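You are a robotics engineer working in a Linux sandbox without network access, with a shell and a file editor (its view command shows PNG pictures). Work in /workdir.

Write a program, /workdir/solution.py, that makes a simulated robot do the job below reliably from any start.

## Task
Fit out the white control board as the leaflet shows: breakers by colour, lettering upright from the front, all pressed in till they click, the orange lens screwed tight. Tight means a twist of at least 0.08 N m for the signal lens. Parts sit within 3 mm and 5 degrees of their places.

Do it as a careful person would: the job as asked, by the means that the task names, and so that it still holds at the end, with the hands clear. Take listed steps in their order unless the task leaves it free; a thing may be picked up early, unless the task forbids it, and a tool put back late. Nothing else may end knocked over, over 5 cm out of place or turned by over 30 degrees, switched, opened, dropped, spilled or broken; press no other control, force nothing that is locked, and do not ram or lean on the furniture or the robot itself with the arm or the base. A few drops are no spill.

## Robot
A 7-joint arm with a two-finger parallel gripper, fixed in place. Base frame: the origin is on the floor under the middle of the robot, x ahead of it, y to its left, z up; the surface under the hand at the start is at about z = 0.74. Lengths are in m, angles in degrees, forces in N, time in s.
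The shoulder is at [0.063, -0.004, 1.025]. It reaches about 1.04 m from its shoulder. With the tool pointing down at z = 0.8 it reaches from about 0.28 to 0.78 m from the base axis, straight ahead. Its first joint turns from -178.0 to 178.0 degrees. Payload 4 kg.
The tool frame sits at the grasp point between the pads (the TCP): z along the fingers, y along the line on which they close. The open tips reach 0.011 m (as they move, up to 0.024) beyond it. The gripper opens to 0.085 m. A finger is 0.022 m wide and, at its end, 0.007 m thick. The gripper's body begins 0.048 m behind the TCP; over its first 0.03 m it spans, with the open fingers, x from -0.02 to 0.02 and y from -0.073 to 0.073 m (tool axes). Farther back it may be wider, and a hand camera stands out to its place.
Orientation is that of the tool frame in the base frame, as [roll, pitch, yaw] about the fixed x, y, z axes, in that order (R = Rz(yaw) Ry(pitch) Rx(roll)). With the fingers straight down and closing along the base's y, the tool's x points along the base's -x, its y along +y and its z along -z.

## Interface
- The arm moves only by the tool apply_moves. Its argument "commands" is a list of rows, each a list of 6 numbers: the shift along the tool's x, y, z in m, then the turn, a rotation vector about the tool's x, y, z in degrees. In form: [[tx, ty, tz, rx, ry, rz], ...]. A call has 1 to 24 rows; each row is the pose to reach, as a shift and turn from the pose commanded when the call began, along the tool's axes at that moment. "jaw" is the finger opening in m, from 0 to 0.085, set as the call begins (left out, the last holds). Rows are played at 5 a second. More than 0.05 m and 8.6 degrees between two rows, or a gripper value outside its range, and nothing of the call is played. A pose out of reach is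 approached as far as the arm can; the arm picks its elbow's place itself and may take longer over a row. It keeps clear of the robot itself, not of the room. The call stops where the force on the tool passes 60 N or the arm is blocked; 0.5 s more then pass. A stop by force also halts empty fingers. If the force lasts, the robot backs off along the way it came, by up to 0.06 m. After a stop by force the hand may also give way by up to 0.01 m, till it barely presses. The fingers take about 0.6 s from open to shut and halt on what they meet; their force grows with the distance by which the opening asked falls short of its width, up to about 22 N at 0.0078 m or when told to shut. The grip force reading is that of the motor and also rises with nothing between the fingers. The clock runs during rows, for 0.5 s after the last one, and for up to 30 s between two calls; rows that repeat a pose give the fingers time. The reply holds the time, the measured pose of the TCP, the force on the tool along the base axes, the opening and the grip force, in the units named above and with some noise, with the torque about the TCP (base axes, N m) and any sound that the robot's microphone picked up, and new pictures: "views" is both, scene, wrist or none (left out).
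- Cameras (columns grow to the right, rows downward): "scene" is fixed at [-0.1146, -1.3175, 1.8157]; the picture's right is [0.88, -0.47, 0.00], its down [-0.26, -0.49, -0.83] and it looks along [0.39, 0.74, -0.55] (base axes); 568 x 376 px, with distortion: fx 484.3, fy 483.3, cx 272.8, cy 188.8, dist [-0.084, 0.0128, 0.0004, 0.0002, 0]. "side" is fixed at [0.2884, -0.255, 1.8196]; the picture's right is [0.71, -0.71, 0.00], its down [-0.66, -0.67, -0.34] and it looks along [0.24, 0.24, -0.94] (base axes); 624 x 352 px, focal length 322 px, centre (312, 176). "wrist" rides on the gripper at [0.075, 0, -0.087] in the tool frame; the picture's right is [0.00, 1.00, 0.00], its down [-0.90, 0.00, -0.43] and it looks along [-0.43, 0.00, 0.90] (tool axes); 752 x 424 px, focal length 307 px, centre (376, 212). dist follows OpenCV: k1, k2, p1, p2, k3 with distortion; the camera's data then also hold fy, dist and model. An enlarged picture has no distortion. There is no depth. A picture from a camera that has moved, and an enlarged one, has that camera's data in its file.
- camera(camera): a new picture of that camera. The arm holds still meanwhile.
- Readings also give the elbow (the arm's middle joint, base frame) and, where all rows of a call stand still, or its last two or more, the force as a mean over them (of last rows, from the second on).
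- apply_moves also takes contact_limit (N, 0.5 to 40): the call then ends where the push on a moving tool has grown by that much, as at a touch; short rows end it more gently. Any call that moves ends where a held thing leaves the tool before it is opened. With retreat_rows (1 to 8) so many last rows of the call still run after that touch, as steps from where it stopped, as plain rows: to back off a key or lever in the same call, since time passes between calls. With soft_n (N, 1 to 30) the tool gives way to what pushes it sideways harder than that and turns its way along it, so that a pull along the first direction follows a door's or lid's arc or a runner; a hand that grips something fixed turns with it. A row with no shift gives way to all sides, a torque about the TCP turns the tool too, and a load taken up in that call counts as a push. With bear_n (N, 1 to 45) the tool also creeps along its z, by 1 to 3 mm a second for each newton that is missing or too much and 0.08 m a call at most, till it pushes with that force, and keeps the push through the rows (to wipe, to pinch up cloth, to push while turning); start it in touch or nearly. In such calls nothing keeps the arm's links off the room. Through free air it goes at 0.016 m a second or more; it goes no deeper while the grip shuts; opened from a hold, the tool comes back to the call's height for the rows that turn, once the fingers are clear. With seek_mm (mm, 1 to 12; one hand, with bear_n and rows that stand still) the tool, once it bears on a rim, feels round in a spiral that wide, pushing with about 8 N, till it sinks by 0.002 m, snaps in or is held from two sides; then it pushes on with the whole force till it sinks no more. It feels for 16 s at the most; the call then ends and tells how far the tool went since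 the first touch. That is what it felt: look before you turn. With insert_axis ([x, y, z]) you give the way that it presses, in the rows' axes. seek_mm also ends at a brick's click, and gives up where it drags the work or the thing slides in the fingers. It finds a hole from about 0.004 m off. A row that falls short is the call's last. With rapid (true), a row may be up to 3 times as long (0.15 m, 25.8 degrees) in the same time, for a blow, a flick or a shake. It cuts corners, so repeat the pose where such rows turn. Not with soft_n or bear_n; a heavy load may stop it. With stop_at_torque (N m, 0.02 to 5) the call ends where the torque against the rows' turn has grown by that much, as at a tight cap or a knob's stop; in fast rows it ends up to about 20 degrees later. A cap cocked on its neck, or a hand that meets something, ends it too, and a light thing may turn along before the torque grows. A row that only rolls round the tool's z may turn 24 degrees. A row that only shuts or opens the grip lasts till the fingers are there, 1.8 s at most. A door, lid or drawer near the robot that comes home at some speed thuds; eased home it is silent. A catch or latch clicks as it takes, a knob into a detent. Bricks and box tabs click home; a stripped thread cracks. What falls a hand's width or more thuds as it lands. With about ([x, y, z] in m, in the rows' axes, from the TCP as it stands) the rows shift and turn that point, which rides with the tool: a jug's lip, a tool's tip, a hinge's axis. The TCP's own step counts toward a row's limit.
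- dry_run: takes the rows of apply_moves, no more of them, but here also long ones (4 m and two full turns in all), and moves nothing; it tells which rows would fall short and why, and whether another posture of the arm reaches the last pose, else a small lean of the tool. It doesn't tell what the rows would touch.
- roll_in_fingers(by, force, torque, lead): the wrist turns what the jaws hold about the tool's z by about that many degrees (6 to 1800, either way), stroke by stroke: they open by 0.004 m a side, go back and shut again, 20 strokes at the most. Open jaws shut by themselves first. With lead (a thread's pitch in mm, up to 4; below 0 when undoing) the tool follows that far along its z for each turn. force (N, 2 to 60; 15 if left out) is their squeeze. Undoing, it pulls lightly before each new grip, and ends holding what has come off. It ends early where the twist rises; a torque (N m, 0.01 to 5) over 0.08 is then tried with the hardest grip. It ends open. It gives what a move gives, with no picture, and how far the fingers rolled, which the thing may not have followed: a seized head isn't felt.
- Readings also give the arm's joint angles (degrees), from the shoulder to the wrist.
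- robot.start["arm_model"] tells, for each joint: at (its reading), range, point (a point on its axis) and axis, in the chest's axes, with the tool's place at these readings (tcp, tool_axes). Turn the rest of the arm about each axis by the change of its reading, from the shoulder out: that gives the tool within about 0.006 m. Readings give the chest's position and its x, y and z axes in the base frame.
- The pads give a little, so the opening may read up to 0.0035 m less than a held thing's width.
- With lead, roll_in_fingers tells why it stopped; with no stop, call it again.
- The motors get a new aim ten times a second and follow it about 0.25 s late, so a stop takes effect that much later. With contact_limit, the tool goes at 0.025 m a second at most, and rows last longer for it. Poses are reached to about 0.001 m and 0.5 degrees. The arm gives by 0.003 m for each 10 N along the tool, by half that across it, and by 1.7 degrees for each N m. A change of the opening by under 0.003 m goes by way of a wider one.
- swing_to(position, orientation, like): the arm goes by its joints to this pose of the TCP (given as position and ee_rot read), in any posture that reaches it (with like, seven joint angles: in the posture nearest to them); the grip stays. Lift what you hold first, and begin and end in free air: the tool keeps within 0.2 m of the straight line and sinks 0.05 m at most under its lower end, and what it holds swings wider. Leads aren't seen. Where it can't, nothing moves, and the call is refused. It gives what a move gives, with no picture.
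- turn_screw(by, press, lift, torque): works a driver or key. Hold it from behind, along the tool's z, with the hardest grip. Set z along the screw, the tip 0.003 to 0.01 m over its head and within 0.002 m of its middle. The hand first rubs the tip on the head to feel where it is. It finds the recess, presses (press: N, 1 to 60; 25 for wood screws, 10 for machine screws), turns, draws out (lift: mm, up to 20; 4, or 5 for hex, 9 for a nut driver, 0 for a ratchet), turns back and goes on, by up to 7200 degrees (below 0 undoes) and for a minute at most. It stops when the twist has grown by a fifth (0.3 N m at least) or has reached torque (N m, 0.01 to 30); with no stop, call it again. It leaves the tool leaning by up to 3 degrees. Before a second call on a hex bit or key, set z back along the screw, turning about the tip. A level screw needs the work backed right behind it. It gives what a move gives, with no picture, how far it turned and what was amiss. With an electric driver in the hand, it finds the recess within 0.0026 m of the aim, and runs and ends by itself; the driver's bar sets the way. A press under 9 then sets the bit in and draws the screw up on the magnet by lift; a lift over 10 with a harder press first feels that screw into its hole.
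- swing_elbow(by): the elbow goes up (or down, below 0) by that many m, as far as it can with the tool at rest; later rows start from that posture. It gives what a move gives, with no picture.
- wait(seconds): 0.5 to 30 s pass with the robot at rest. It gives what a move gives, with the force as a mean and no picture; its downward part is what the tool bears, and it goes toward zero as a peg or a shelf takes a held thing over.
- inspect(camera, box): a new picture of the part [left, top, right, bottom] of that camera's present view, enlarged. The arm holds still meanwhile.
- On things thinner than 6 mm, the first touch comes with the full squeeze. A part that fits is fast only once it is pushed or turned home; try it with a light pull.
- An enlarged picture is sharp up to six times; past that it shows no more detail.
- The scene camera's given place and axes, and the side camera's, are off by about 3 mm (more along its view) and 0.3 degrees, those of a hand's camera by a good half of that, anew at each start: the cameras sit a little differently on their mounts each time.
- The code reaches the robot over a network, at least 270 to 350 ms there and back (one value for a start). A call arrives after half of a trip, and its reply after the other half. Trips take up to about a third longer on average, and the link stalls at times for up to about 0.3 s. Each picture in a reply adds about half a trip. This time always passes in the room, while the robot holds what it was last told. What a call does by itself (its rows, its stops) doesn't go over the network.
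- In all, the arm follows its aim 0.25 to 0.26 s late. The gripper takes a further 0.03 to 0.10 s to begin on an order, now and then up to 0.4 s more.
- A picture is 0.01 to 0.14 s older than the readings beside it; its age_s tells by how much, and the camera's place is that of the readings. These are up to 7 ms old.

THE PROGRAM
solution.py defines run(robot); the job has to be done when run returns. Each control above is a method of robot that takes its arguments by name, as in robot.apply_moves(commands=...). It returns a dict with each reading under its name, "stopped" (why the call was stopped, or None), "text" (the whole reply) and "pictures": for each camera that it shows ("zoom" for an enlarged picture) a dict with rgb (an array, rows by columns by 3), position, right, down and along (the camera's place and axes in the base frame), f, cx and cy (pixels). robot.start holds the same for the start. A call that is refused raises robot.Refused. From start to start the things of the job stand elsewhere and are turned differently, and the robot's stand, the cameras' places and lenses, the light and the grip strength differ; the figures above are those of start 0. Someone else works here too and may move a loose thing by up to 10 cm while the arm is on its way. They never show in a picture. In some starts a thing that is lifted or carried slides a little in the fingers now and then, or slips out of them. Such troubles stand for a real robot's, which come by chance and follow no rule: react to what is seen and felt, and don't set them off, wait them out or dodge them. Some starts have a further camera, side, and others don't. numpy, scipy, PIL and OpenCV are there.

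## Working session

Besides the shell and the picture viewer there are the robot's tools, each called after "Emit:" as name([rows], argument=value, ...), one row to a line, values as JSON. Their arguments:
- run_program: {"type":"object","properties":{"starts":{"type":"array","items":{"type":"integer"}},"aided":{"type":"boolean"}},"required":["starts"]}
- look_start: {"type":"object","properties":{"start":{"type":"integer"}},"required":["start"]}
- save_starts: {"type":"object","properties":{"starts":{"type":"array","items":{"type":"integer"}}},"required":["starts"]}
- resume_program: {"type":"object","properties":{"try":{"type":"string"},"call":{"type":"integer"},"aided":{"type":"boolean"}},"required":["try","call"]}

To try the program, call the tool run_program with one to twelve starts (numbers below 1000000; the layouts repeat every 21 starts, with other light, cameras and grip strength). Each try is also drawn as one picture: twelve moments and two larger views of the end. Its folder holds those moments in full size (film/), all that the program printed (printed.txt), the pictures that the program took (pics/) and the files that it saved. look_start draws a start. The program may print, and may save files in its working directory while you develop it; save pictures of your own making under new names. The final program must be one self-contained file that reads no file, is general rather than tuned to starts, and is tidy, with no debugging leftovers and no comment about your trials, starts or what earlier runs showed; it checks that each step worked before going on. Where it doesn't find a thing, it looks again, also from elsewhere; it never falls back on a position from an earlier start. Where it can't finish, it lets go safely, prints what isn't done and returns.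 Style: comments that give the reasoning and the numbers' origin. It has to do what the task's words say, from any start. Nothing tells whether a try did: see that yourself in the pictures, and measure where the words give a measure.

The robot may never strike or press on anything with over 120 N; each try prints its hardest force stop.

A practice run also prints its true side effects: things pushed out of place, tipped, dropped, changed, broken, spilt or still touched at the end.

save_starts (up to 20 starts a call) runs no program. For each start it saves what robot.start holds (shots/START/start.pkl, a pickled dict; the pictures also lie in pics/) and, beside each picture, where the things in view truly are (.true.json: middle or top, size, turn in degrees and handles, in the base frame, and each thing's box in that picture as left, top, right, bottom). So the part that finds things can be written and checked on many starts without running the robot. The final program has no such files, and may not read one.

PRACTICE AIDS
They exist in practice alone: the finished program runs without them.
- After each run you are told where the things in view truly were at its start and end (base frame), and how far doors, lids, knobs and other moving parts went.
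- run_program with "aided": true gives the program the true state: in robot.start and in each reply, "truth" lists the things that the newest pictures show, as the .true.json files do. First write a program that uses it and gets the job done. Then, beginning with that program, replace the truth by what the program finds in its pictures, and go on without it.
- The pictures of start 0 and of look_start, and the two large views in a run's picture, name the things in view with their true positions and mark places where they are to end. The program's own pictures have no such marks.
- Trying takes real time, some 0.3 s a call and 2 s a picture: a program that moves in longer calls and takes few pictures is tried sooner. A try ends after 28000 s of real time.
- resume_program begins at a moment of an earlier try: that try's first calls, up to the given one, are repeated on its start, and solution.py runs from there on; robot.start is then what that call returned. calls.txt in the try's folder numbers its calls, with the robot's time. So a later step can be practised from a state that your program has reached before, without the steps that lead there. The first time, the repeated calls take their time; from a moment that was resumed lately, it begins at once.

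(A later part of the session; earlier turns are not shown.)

Emit:
run_program(starts=[43,44,45,46,47,48,49,50], aided=true)

```text
start 43: the program ran to its end; ended at 655 s after 279 calls; force stops 0; side effects: none; picture: runs/014_start43/film.png
truly, at the start (base frame, m): orange breaker middle [0.622, 0.159, 0.756], turned 138.0 degrees; green breaker middle [0.612, -0.315, 0.77], turned -90.0 degrees; yellow breaker middle [0.612, 0.315, 0.77], turned -90.0 degrees; orange breaker middle [0.612, -0.355, 0.77], turned -90.0 degrees; orange breaker middle [0.612, 0.275, 0.77], turned -90.0 degrees; yellow breaker middle [0.612, -0.395, 0.77], turned -90.0 degrees; green breaker middle [0.614, 0.215, 0.768], turned -78.0 degrees; orange breaker middle [0.612, -0.275, 0.77], turned -90.0 degrees; speed controller middle [0.9, 0.265, 0.752], turned -94.0 degrees; speed controller middle [0.605, 0.387, 0.759], turned -41.0 degrees; speed controller middle [0.525, -0.333, 0.752], turned 89.0 degrees; speed controller middle [0.552, -0.187, 0.759], turned -106.0 degrees; robot computer middle [0.723, 0.232, 0.763], turned 104.0 degrees; voltage regulator middle [0.553, -0.409, 0.756], turned 86.0 degrees; robot radio middle [0.685, -0.453, 0.759], turned -131.0 degrees; signal lens middle [0.766, -0.402, 0.77], turned 86.0 degrees
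truly, at the end (base frame, m): orange breaker middle [0.65, -0.079, 0.791], turned -90.0 degrees; green breaker middle [0.65, -0.053, 0.791], turned -90.0 degrees; yellow breaker middle [0.65, -0.027, 0.791], turned -91.0 degrees; orange breaker middle [0.71, -0.079, 0.791], turned -90.0 degrees; orange breaker middle [0.65, -0.001, 0.791], turned -90.0 degrees; yellow breaker middle [0.71, -0.053, 0.791], turned -90.0 degrees; green breaker middle [0.71, -0.027, 0.791], turned -91.0 degrees; orange breaker middle [0.71, -0.001, 0.791], turned -90.0 degrees; speed controller middle [0.712, 0.082, 0.772], turned -90.0 degrees; speed controller middle [0.646, 0.082, 0.772], turned -90.0 degrees; speed controller middle [0.646, -0.162, 0.772], turned 90.0 degrees; speed controller middle [0.712, -0.162, 0.772], turned -90.0 degrees; robot computer middle [0.806, 0.082, 0.772], turned -90.0 degrees; voltage regulator middle [0.806, -0.008, 0.77], turned -90.0 degrees; robot radio middle [0.806, -0.092, 0.77], turned -90.0 degrees; signal lens middle [0.806, -0.183, 0.79], turned 155.0 degrees
  trouble: the fingers are 22 mm apart, not 34
All 16 parts are in.
calls 280 sim 654 real 900 cpu 48

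start 44: the program ran to its end; ended at 598 s after 270 calls; force stops 0; side effects: none; picture: runs/014_start44/film.png
truly, at the start (base frame, m): orange breaker middle [0.512, 0.195, 0.77], turned -90.0 degrees; green breaker middle [0.512, -0.315, 0.77], turned -90.0 degrees; yellow breaker middle [0.512, 0.315, 0.77], turned -90.0 degrees; orange breaker middle [0.512, -0.355, 0.77], turned -90.0 degrees; orange breaker middle [0.512, 0.275, 0.77], turned -90.0 degrees; yellow breaker middle [0.512, -0.395, 0.77], turned -90.0 degrees; green breaker middle [0.512, 0.235, 0.77], turned -90.0 degrees; orange breaker middle [0.512, -0.275, 0.77], turned -90.0 degrees; speed controller middle [0.468, 0.375, 0.758], turned 36.0 degrees; speed controller middle [0.426, 0.047, 0.752], turned -92.0 degrees; speed controller middle [0.422, -0.211, 0.752], turned 46.0 degrees; speed controller middle [0.457, -0.364, 0.758], turned -90.0 degrees; robot computer middle [0.589, 0.221, 0.763], turned 100.0 degrees; voltage regulator middle [0.785, -0.314, 0.757], turned -64.0 degrees; robot radio middle [0.534, -0.465, 0.75], turned 4.0 degrees; signal lens middle [0.64, -0.395, 0.77], turned -90.0 degrees
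truly, at the end (base frame, m): orange breaker middle [0.61, -0.001, 0.791], turned -90.0 degrees; green breaker middle [0.55, -0.053, 0.791], turned -90.0 degrees; yellow breaker middle [0.55, -0.027, 0.791], turned -90.0 degrees; orange breaker middle [0.55, -0.079, 0.791], turned -90.0 degrees; orange breaker middle [0.55, -0.001, 0.791], turned -90.0 degrees; yellow breaker middle [0.61, -0.053, 0.791], turned -90.0 degrees; green breaker middle [0.61, -0.027, 0.791], turned -90.0 degrees; orange breaker middle [0.61, -0.079, 0.791], turned -90.0 degrees; speed controller middle [0.546, 0.082, 0.772], turned 90.0 degrees; speed controller middle [0.612, 0.082, 0.772], turned -90.0 degrees; speed controller middle [0.612, -0.162, 0.772], turned 90.0 degrees; speed controller middle [0.546, -0.162, 0.772], turned -90.0 degrees; robot computer middle [0.706, 0.082, 0.772], turned -90.0 degrees; voltage regulator middle [0.706, -0.008, 0.77], turned -90.0 degrees; robot radio middle [0.706, -0.092, 0.77], turned -90.0 degrees; signal lens middle [0.706, -0.183, 0.79], turned 90.0 degrees
  trouble: stopped in row 11: the held thing left the tool; the commanded pose is now the measured one
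  it stopped 5.0 mm short; lifting it to measure again
  it stopped 6.0 mm short; lifting it to measure again
All 16 parts are in.
calls 271 sim 598 real 872 cpu 40

start 45: the program ran to its end; ended at 884 s after 554 calls; force stops 0; side effects: none; picture: runs/014_start45/film.png
truly, at the start (base frame, m): orange breaker middle [0.512, 0.445, 0.77], turned -90.0 degrees; green breaker middle [0.512, -0.065, 0.77], turned -90.0 degrees; yellow breaker middle [0.512, 0.565, 0.77], turned -90.0 degrees; orange breaker middle [0.512, -0.105, 0.77], turned -90.0 degrees; orange breaker middle [0.512, 0.528, 0.771], turned -90.0 degrees; yellow breaker middle [0.512, -0.145, 0.77], turned -90.0 degrees; green breaker middle [0.505, 0.506, 0.763], turned 90.0 degrees; orange breaker middle [0.512, -0.025, 0.77], turned -90.0 degrees; speed controller middle [0.421, 0.209, 0.752], turned 93.0 degrees; speed controller middle [0.604, 0.552, 0.763], turned -14.0 degrees; speed controller middle [0.628, -0.218, 0.752], turned -176.0 degrees; speed controller middle [0.417, 0.06, 0.752], turned -99.0 degrees; robot computer middle [0.515, 0.653, 0.758], turned -49.0 degrees; voltage regulator middle [0.429, -0.016, 0.75], turned 78.0 degrees; robot radio middle [0.764, -0.124, 0.761], turned 57.0 degrees; signal lens middle [0.685, -0.157, 0.77], turned -160.0 degrees
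truly, at the end (base frame, m): orange breaker middle [0.61, 0.249, 0.791], turned -90.0 degrees; green breaker middle [0.61, 0.223, 0.791], turned -90.0 degrees; yellow breaker middle [0.61, 0.197, 0.791], turned -90.0 degrees; orange breaker middle [0.512, -0.105, 0.77], turned -90.0 degrees; orange breaker middle [0.512, 0.525, 0.77], turned -90.0 degrees; yellow breaker middle [0.55, 0.223, 0.791], turned -90.0 degrees; green breaker middle [0.55, 0.197, 0.791], turned 89.0 degrees; orange breaker middle [0.512, -0.025, 0.77], turned -90.0 degrees; speed controller middle [0.421, 0.209, 0.752], turned 93.0 degrees; speed controller middle [0.604, 0.552, 0.763], turned -14.0 degrees; speed controller middle [0.628, -0.218, 0.752], turned -176.0 degrees; speed controller middle [0.417, 0.06, 0.752], turned -99.0 degrees; robot computer middle [0.515, 0.653, 0.758], turned -49.0 degrees; voltage regulator middle [0.588, 0.115, 0.775], turned -174.0 degrees; robot radio middle [0.734, 0.02, 0.767], turned -180.0 degrees; signal lens middle [0.685, -0.157, 0.77], turned -160.0 degrees
t of reach, approached as far as the arm can
  trouble: out of reach, approached as far as the arm can
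  trouble: out of reach, approached as far as the arm can
  trouble: out of reach, approached as far as the arm can
  trouble: out of reach, approached as far as the arm can
  trouble: out of reach, approached as far as the arm can
  trouble: out of reach, approached as far as the arm can
  trouble: out of reach, approached as far as the arm can
  trouble: out of reach, approached as far as the arm can
  trouble: out of reach, approached as far as the arm can
  trouble: out of reach, approached as far as the arm can
  trouble: out of reach, approached as far as the arm can
  trouble: out of reach, approached as far as the arm can
  trouble: out of reach, approached as far as the arm can
  trouble: out of reach, approached as far as the arm can
  trouble: out of reach, approached as far as the arm can
  trouble: out of reach, approached as far as the arm can
  trouble: out of reach, approached as far as the arm can
  trouble: out of reach, approached as far as the arm can
  trouble: out of reach, approached as far as the arm can
  trouble: out of reach, approached as far as the arm can
  trouble: out of reach, approached as far as the arm can
  trouble: out of reach, approached as far as the arm can
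  trouble: out of reach, approached as far as the arm can
  trouble: out of reach, approached as far as the arm can
  trouble: out of reach, approached as far as the arm can
  trouble: out of reach, approached as far as the arm can
  trouble: out of reach, approached as far as the arm can
  trouble: out of reach, approached as far as the arm can
  trouble: out of reach, approached as far as the arm can
  trouble: out of reach, approached as far as the arm can
  trouble: out of reach, approached as far as the arm can
  trouble: out of reach, approached as far as the arm can
Not done: computer for the frame at (126, 122)
Not done: regulator for the frame at (126, 32)
Not done: radio for the frame at (126, -52)
Not done: signal lens for the socket at (126, -143)
Not done: speed controller for the frame at (32, 122)
Not done: speed controller for the frame at (32, -122)
Not done: speed controller for the frame at (-34, 122)
Not done: speed controller for the frame at (-34, -122)
Not done: orange breaker for the slot at (30, -39)
Not done: orange breaker for the slot at (-30, 39)
Not done: orange breaker for the slot at (-30, -39)
calls 555 sim 883 real 1028 cpu 77

start 46: the program ran to its end; ended at 598 s after 294 calls; force stops 0; side effects: none; picture: runs/014_start46/film.png
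truly, at the start (base frame, m): orange breaker middle [0.492, 0.12, 0.756], turned -123.0 degrees; green breaker middle [0.512, -0.365, 0.77], turned -90.0 degrees; yellow breaker middle [0.512, 0.265, 0.77], turned -90.0 degrees; orange breaker middle [0.512, -0.405, 0.77], turned -90.0 degrees; orange breaker middle [0.512, 0.225, 0.77], turned -90.0 degrees; yellow breaker middle [0.512, -0.445, 0.77], turned -90.0 degrees; green breaker middle [0.512, 0.185, 0.77], turned -90.0 degrees; orange breaker middle [0.512, -0.325, 0.77], turned -90.0 degrees; speed controller middle [0.617, 0.203, 0.763], turned -15.0 degrees; speed controller middle [0.752, 0.207, 0.763], turned 130.0 degrees; speed controller middle [0.418, -0.053, 0.752], turned 67.0 degrees; speed controller middle [0.428, -0.433, 0.752], turned 88.0 degrees; robot computer middle [0.633, 0.296, 0.763], turned 47.0 degrees; voltage regulator middle [0.806, -0.342, 0.75], turned 175.0 degrees; robot radio middle [0.537, -0.533, 0.75], turned -124.0 degrees; signal lens middle [0.64, -0.445, 0.77], turned -90.0 degrees
truly, at the end (base frame, m): orange breaker middle [0.55, -0.129, 0.791], turned -90.0 degrees; green breaker middle [0.55, -0.103, 0.791], turned -90.0 degrees; yellow breaker middle [0.512, 0.265, 0.77], turned -90.0 degrees; orange breaker middle [0.61, -0.129, 0.791], turned -90.0 degrees; orange breaker middle [0.55, -0.051, 0.791], turned -90.0 degrees; yellow breaker middle [0.61, -0.103, 0.791], turned -90.0 degrees; green breaker middle [0.512, 0.185, 0.77], turned -90.0 degrees; orange breaker middle [0.61, -0.051, 0.791], turned -90.0 degrees; speed controller middle [0.612, 0.032, 0.772], turned -90.0 degrees; speed controller middle [0.546, 0.032, 0.772], turned 90.0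 degrees; speed controller middle [0.612, -0.212, 0.772], turned 90.0 degrees; speed controller middle [0.546, -0.212, 0.772], turned 90.0 degrees; robot computer middle [0.706, 0.032, 0.772], turned -90.0 degrees; voltage regulator middle [0.706, -0.058, 0.77], turned -90.0 degrees; robot radio middle [0.706, -0.142, 0.77], turned -90.0 degrees; signal lens middle [0.706, -0.233, 0.79], turned 31.0 degrees
  trouble: out of reach, approached as far as the arm can
  trouble: out of reach, approached as far as the arm can
  trouble: out of reach, approached as far as the arm can
  trouble: out of reach, approached as far as the arm can
  trouble: out of reach, approached as far as the arm can
  trouble: out of reach, approached as far as the arm can
  trouble: out of reach, approached as far as the arm can
  trouble: out of reach, approached as far as the arm can
  trouble: out of reach, approached as far as the arm can
  trouble: out of reach, approached as far as the arm can
  trouble: out of reach, approached as far as the arm can
  trouble: out of reach, approached as far as the arm can
  trouble: out of reach, approached as far as the arm can
  trouble: out of reach, approached as far as the arm can
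  trouble: out of reach, approached as far as the arm can
  trouble: out of reach, approached as far as the arm can
  trouble: out of reach, approached as far as the arm can
  trouble: out of reach, approached as far as the arm can
  trouble: out of reach, approached as far as the arm can
  trouble: out of reach, approached as far as the arm can
Not done: green breaker for the slot at (30, 13)
Not done: yellow breaker for the slot at (-30, 13)
calls 295 sim 597 real 798 cpu 39

start 47: the program ran to its end; ended at 647 s after 283 calls; force stops 0; side effects: none; picture: runs/014_start47/film.png
truly, at the start (base frame, m): orange breaker middle [0.526, 0.116, 0.756], turned -104.0 degrees; green breaker middle [0.512, -0.365, 0.77], turned -90.0 degrees; yellow breaker middle [0.512, 0.265, 0.77], turned -90.0 degrees; orange breaker middle [0.512, -0.405, 0.77], turned -90.0 degrees; orange breaker middle [0.512, 0.225, 0.77], turned -90.0 degrees; yellow breaker middle [0.55, -0.445, 0.756], turned -180.0 degrees; green breaker middle [0.512, 0.185, 0.77], turned -90.0 degrees; orange breaker middle [0.512, -0.325, 0.77], turned -90.0 degrees; speed controller middle [0.709, 0.172, 0.763], turned -104.0 degrees; speed controller middle [0.608, 0.195, 0.763], turned 146.0 degrees; speed controller middle [0.425, -0.319, 0.752], turned 175.0 degrees; speed controller middle [0.617, -0.324, 0.763], turned 150.0 degrees; robot computer middle [0.696, 0.296, 0.763], turned 131.0 degrees; voltage regulator middle [0.422, -0.433, 0.75], turned 51.0 degrees; robot radio middle [0.43, -0.238, 0.756], turned -39.0 degrees; signal lens middle [0.636, -0.454, 0.77], turned 36.0 degrees
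truly, at the end (base frame, m): orange breaker middle [0.55, -0.129, 0.791], turned -89.0 degrees; green breaker middle [0.55, -0.103, 0.791], turned -90.0 degrees; yellow breaker middle [0.61, -0.103, 0.791], turned -90.0 degrees; orange breaker middle [0.61, -0.129, 0.791], turned -90.0 degrees; orange breaker middle [0.55, -0.051, 0.791], turned -90.0 degrees; yellow breaker middle [0.55, -0.077, 0.791], turned 90.0 degrees; green breaker middle [0.61, -0.077, 0.791], turned -90.0 degrees; orange breaker middle [0.61, -0.051, 0.791], turned -90.0 degrees; speed controller middle [0.546, 0.032, 0.772], turned -90.0 degrees; speed controller middle [0.612, 0.032, 0.772], turned 90.0 degrees; speed controller middle [0.546, -0.212, 0.772], turned 90.0 degrees; speed controller middle [0.612, -0.212, 0.772], turned 90.0 degrees; robot computer middle [0.706, 0.032, 0.772], turned -90.0 degrees; voltage regulator middle [0.706, -0.058, 0.77], turned -90.0 degrees; robot radio middle [0.706, -0.142, 0.77], turned -90.0 degrees; signal lens middle [0.706, -0.233, 0.79], turned -176.0 degrees
  it stopped 4.8 mm short; lifting it to measure again
All 16 parts are in.
calls 284 sim 647 real 953 cpu 50

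start 48: the program ran to its end; ended at 711 s after 298 calls; force stops 0; side effects: none; picture: runs/014_start48/film.png
truly, at the start (base frame, m): orange breaker middle [0.528, 0.123, 0.756], turned -177.0 degrees; green breaker middle [0.512, -0.365, 0.77], turned -90.0 degrees; yellow breaker middle [0.512, 0.265, 0.77], turned -90.0 degrees; orange breaker middle [0.512, -0.405, 0.77], turned -90.0 degrees; orange breaker middle [0.512, 0.228, 0.771], turned -90.0 degrees; yellow breaker middle [0.523, -0.463, 0.768], turned 89.0 degrees; green breaker middle [0.521, 0.206, 0.763], turned -90.0 degrees; orange breaker middle [0.512, -0.325, 0.77], turned -90.0 degrees; speed controller middle [0.434, 0.2, 0.758], turned -143.0 degrees; speed controller middle [0.596, 0.339, 0.752], turned 160.0 degrees; speed controller middle [0.815, -0.446, 0.752], turned 8.0 degrees; speed controller middle [0.432, -0.336, 0.752], turned -104.0 degrees; robot computer middle [0.703, 0.278, 0.763], turned -171.0 degrees; voltage regulator middle [0.795, -0.345, 0.755], turned -114.0 degrees; robot radio middle [0.685, -0.527, 0.756], turned 114.0 degrees; signal lens middle [0.64, -0.445, 0.77], turned -90.0 degrees
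truly, at the end (base frame, m): orange breaker middle [0.55, -0.129, 0.791], turned 90.0 degrees; green breaker middle [0.61, -0.077, 0.791], turned -90.0 degrees; yellow breaker middle [0.55, -0.077, 0.791], turned -90.0 degrees; orange breaker middle [0.61, -0.129, 0.791], turned -90.0 degrees; orange breaker middle [0.55, -0.051, 0.791], turned -89.0 degrees; yellow breaker middle [0.61, -0.103, 0.791], turned 89.0 degrees; green breaker middle [0.55, -0.103, 0.791], turned 90.0 degrees; orange breaker middle [0.61, -0.051, 0.791], turned -90.0 degrees; speed controller middle [0.612, 0.032, 0.772], turned -90.0 degrees; speed controller middle [0.546, 0.032, 0.772], turned 90.0 degrees; speed controller middle [0.546, -0.212, 0.772], turned 90.0 degrees; speed controller middle [0.612, -0.212, 0.772], turned -90.0 degrees; robot computer middle [0.706, 0.032, 0.772], turned -90.0 degrees; voltage regulator middle [0.706, -0.058, 0.77], turned -90.0 degrees; robot radio middle [0.706, -0.142, 0.77], turned -90.0 degrees; signal lens middle [0.706, -0.233, 0.79], turned 30.0 degrees
  it stopped 5.5 mm short; lifting it to measure again
  it stopped 5.5 mm short; lifting it to measure again
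  trouble: the fingers are 34 mm apart, not 26
  trouble: the fingers are 34 mm apart, not 26
  trouble: stopped in row 7: the held thing left the tool; the commanded pose is now the measured one
  trouble: the fingers are 18 mm apart, not 30
All 16 parts are in.
calls 299 sim 710 real 967 cpu 60

start 49: the program ran to its end; ended at 895 s after 349 calls; force stops 0; side effects: none; picture: runs/014_start49/film.png
truly, at the start (base frame, m): orange breaker middle [0.512, 0.145, 0.77], turned -90.0 degrees; green breaker middle [0.512, -0.364, 0.771], turned -88.0 degrees; yellow breaker middle [0.512, 0.265, 0.77], turned -90.0 degrees; orange breaker middle [0.525, -0.385, 0.764], turned -88.0 degrees; orange breaker middle [0.512, 0.225, 0.77], turned -90.0 degrees; yellow breaker middle [0.512, -0.445, 0.77], turned -90.0 degrees; green breaker middle [0.512, 0.185, 0.77], turned -90.0 degrees; orange breaker middle [0.519, -0.294, 0.756], turned 93.0 degrees; speed controller middle [0.436, 0.311, 0.752], turned -140.0 degrees; speed controller middle [0.444, 0.161, 0.752], turned 91.0 degrees; speed controller middle [0.463, -0.505, 0.758], turned 152.0 degrees; speed controller middle [0.772, -0.52, 0.752], turned 165.0 degrees; robot computer middle [0.52, 0.328, 0.76], turned 90.0 degrees; voltage regulator middle [0.632, -0.508, 0.757], turned 79.0 degrees; robot radio middle [0.796, -0.386, 0.757], turned 117.0 degrees; signal lens middle [0.64, -0.445, 0.77], turned -90.0 degrees
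truly, at the end (base frame, m): orange breaker middle [0.61, -0.051, 0.791], turned -90.0 degrees; green breaker middle [0.55, -0.103, 0.791], turned -90.0 degrees; yellow breaker middle [0.55, -0.077, 0.791], turned -90.0 degrees; orange breaker middle [0.55, -0.051, 0.791], turned 90.0 degrees; orange breaker middle [0.61, -0.129, 0.791], turned -90.0 degrees; yellow breaker middle [0.61, -0.103, 0.791], turned -90.0 degrees; green breaker middle [0.61, -0.077, 0.791], turned -90.0 degrees; orange breaker middle [0.55, -0.129, 0.791], turned 90.0 degrees; speed controller middle [0.546, 0.032, 0.772], turned -90.0 degrees; speed controller middle [0.612, 0.032, 0.772], turned 90.0 degrees; speed controller middle [0.546, -0.212, 0.772], turned 90.0 degrees; speed controller middle [0.612, -0.212, 0.772], turned 89.0 degrees; robot computer middle [0.706, 0.032, 0.772], turned -90.0 degrees; voltage regulator middle [0.706, -0.058, 0.77], turned -90.0 degrees; robot radio middle [0.706, -0.142, 0.77], turned -90.0 degrees; signal lens middle [0.706, -0.233, 0.79], turned -21.0 degrees
  it stopped 4.6 mm short; lifting it to measure again
  trouble: the fingers are 32 mm apart, not 44
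  trouble: the signal lens is not where it was
  trouble: the signal lens is not where it was
  trouble: the signal lens is not where it was
  trouble: the signal lens is not where it was
  trouble: the signal lens is not where it was
  trouble: the orange breaker is not where it was
  it stopped 5.1 mm short; lifting it to measure again
All 16 parts are in.
calls 350 sim 895 real 1254 cpu 93

start 50: the program ran to its end; ended at 705 s after 309 calls; force stops 0; side effects: none; picture: runs/014_start50/film.png
truly, at the start (base frame, m): orange breaker middle [0.512, 0.045, 0.77], turned -90.0 degrees; green breaker middle [0.512, -0.465, 0.77], turned -90.0 degrees; yellow breaker middle [0.488, 0.189, 0.756], turned -99.0 degrees; orange breaker middle [0.512, -0.505, 0.77], turned -90.0 degrees; orange breaker middle [0.512, 0.125, 0.77], turned -90.0 degrees; yellow breaker middle [0.495, -0.573, 0.756], turned -93.0 degrees; green breaker middle [0.512, 0.085, 0.77], turned -90.0 degrees; orange breaker middle [0.512, -0.425, 0.77], turned -90.0 degrees; speed controller middle [0.419, -0.132, 0.752], turned 9.0 degrees; speed controller middle [0.653, 0.18, 0.763], turned -21.0 degrees; speed controller middle [0.672, -0.615, 0.759], turned 51.0 degrees; speed controller middle [0.418, -0.541, 0.752], turned -4.0 degrees; robot computer middle [0.761, 0.083, 0.763], turned -132.0 degrees; voltage regulator middle [0.525, -0.62, 0.75], turned 80.0 degrees; robot radio middle [0.444, -0.315, 0.756], turned 104.0 degrees; signal lens middle [0.736, -0.548, 0.77], turned 88.0 degrees
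truly, at the end (base frame, m): orange breaker middle [0.61, -0.151, 0.791], turned -90.0 degrees; green breaker middle [0.55, -0.203, 0.791], turned -90.0 degrees; yellow breaker middle [0.55, -0.177, 0.791], turned -90.0 degrees; orange breaker middle [0.55, -0.229, 0.791], turned -90.0 degrees; orange breaker middle [0.55, -0.151, 0.791], turned -90.0 degrees; yellow breaker middle [0.61, -0.203, 0.791], turned 90.0 degrees; green breaker middle [0.61, -0.177, 0.791], turned -90.0 degrees; orange breaker middle [0.61, -0.229, 0.791], turned -90.0 degrees; speed controller middle [0.612, -0.068, 0.772], turned 90.0 degrees; speed controller middle [0.546, -0.068, 0.772], turned -90.0 degrees; speed controller middle [0.546, -0.312, 0.772], turned 90.0 degrees; speed controller middle [0.612, -0.312, 0.772], turned -90.0 degrees; robot computer middle [0.706, -0.068, 0.772], turned -90.0 degrees; voltage regulator middle [0.706, -0.158, 0.77], turned -90.0 degrees; robot radio middle [0.706, -0.242, 0.77], turned -90.0 degrees; signal lens middle [0.706, -0.333, 0.79], turned 138.0 degrees
  trouble: the fingers are 20 mm apart, not 32
All 16 parts are in.
calls 310 sim 704 real 992 cpu 51
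```

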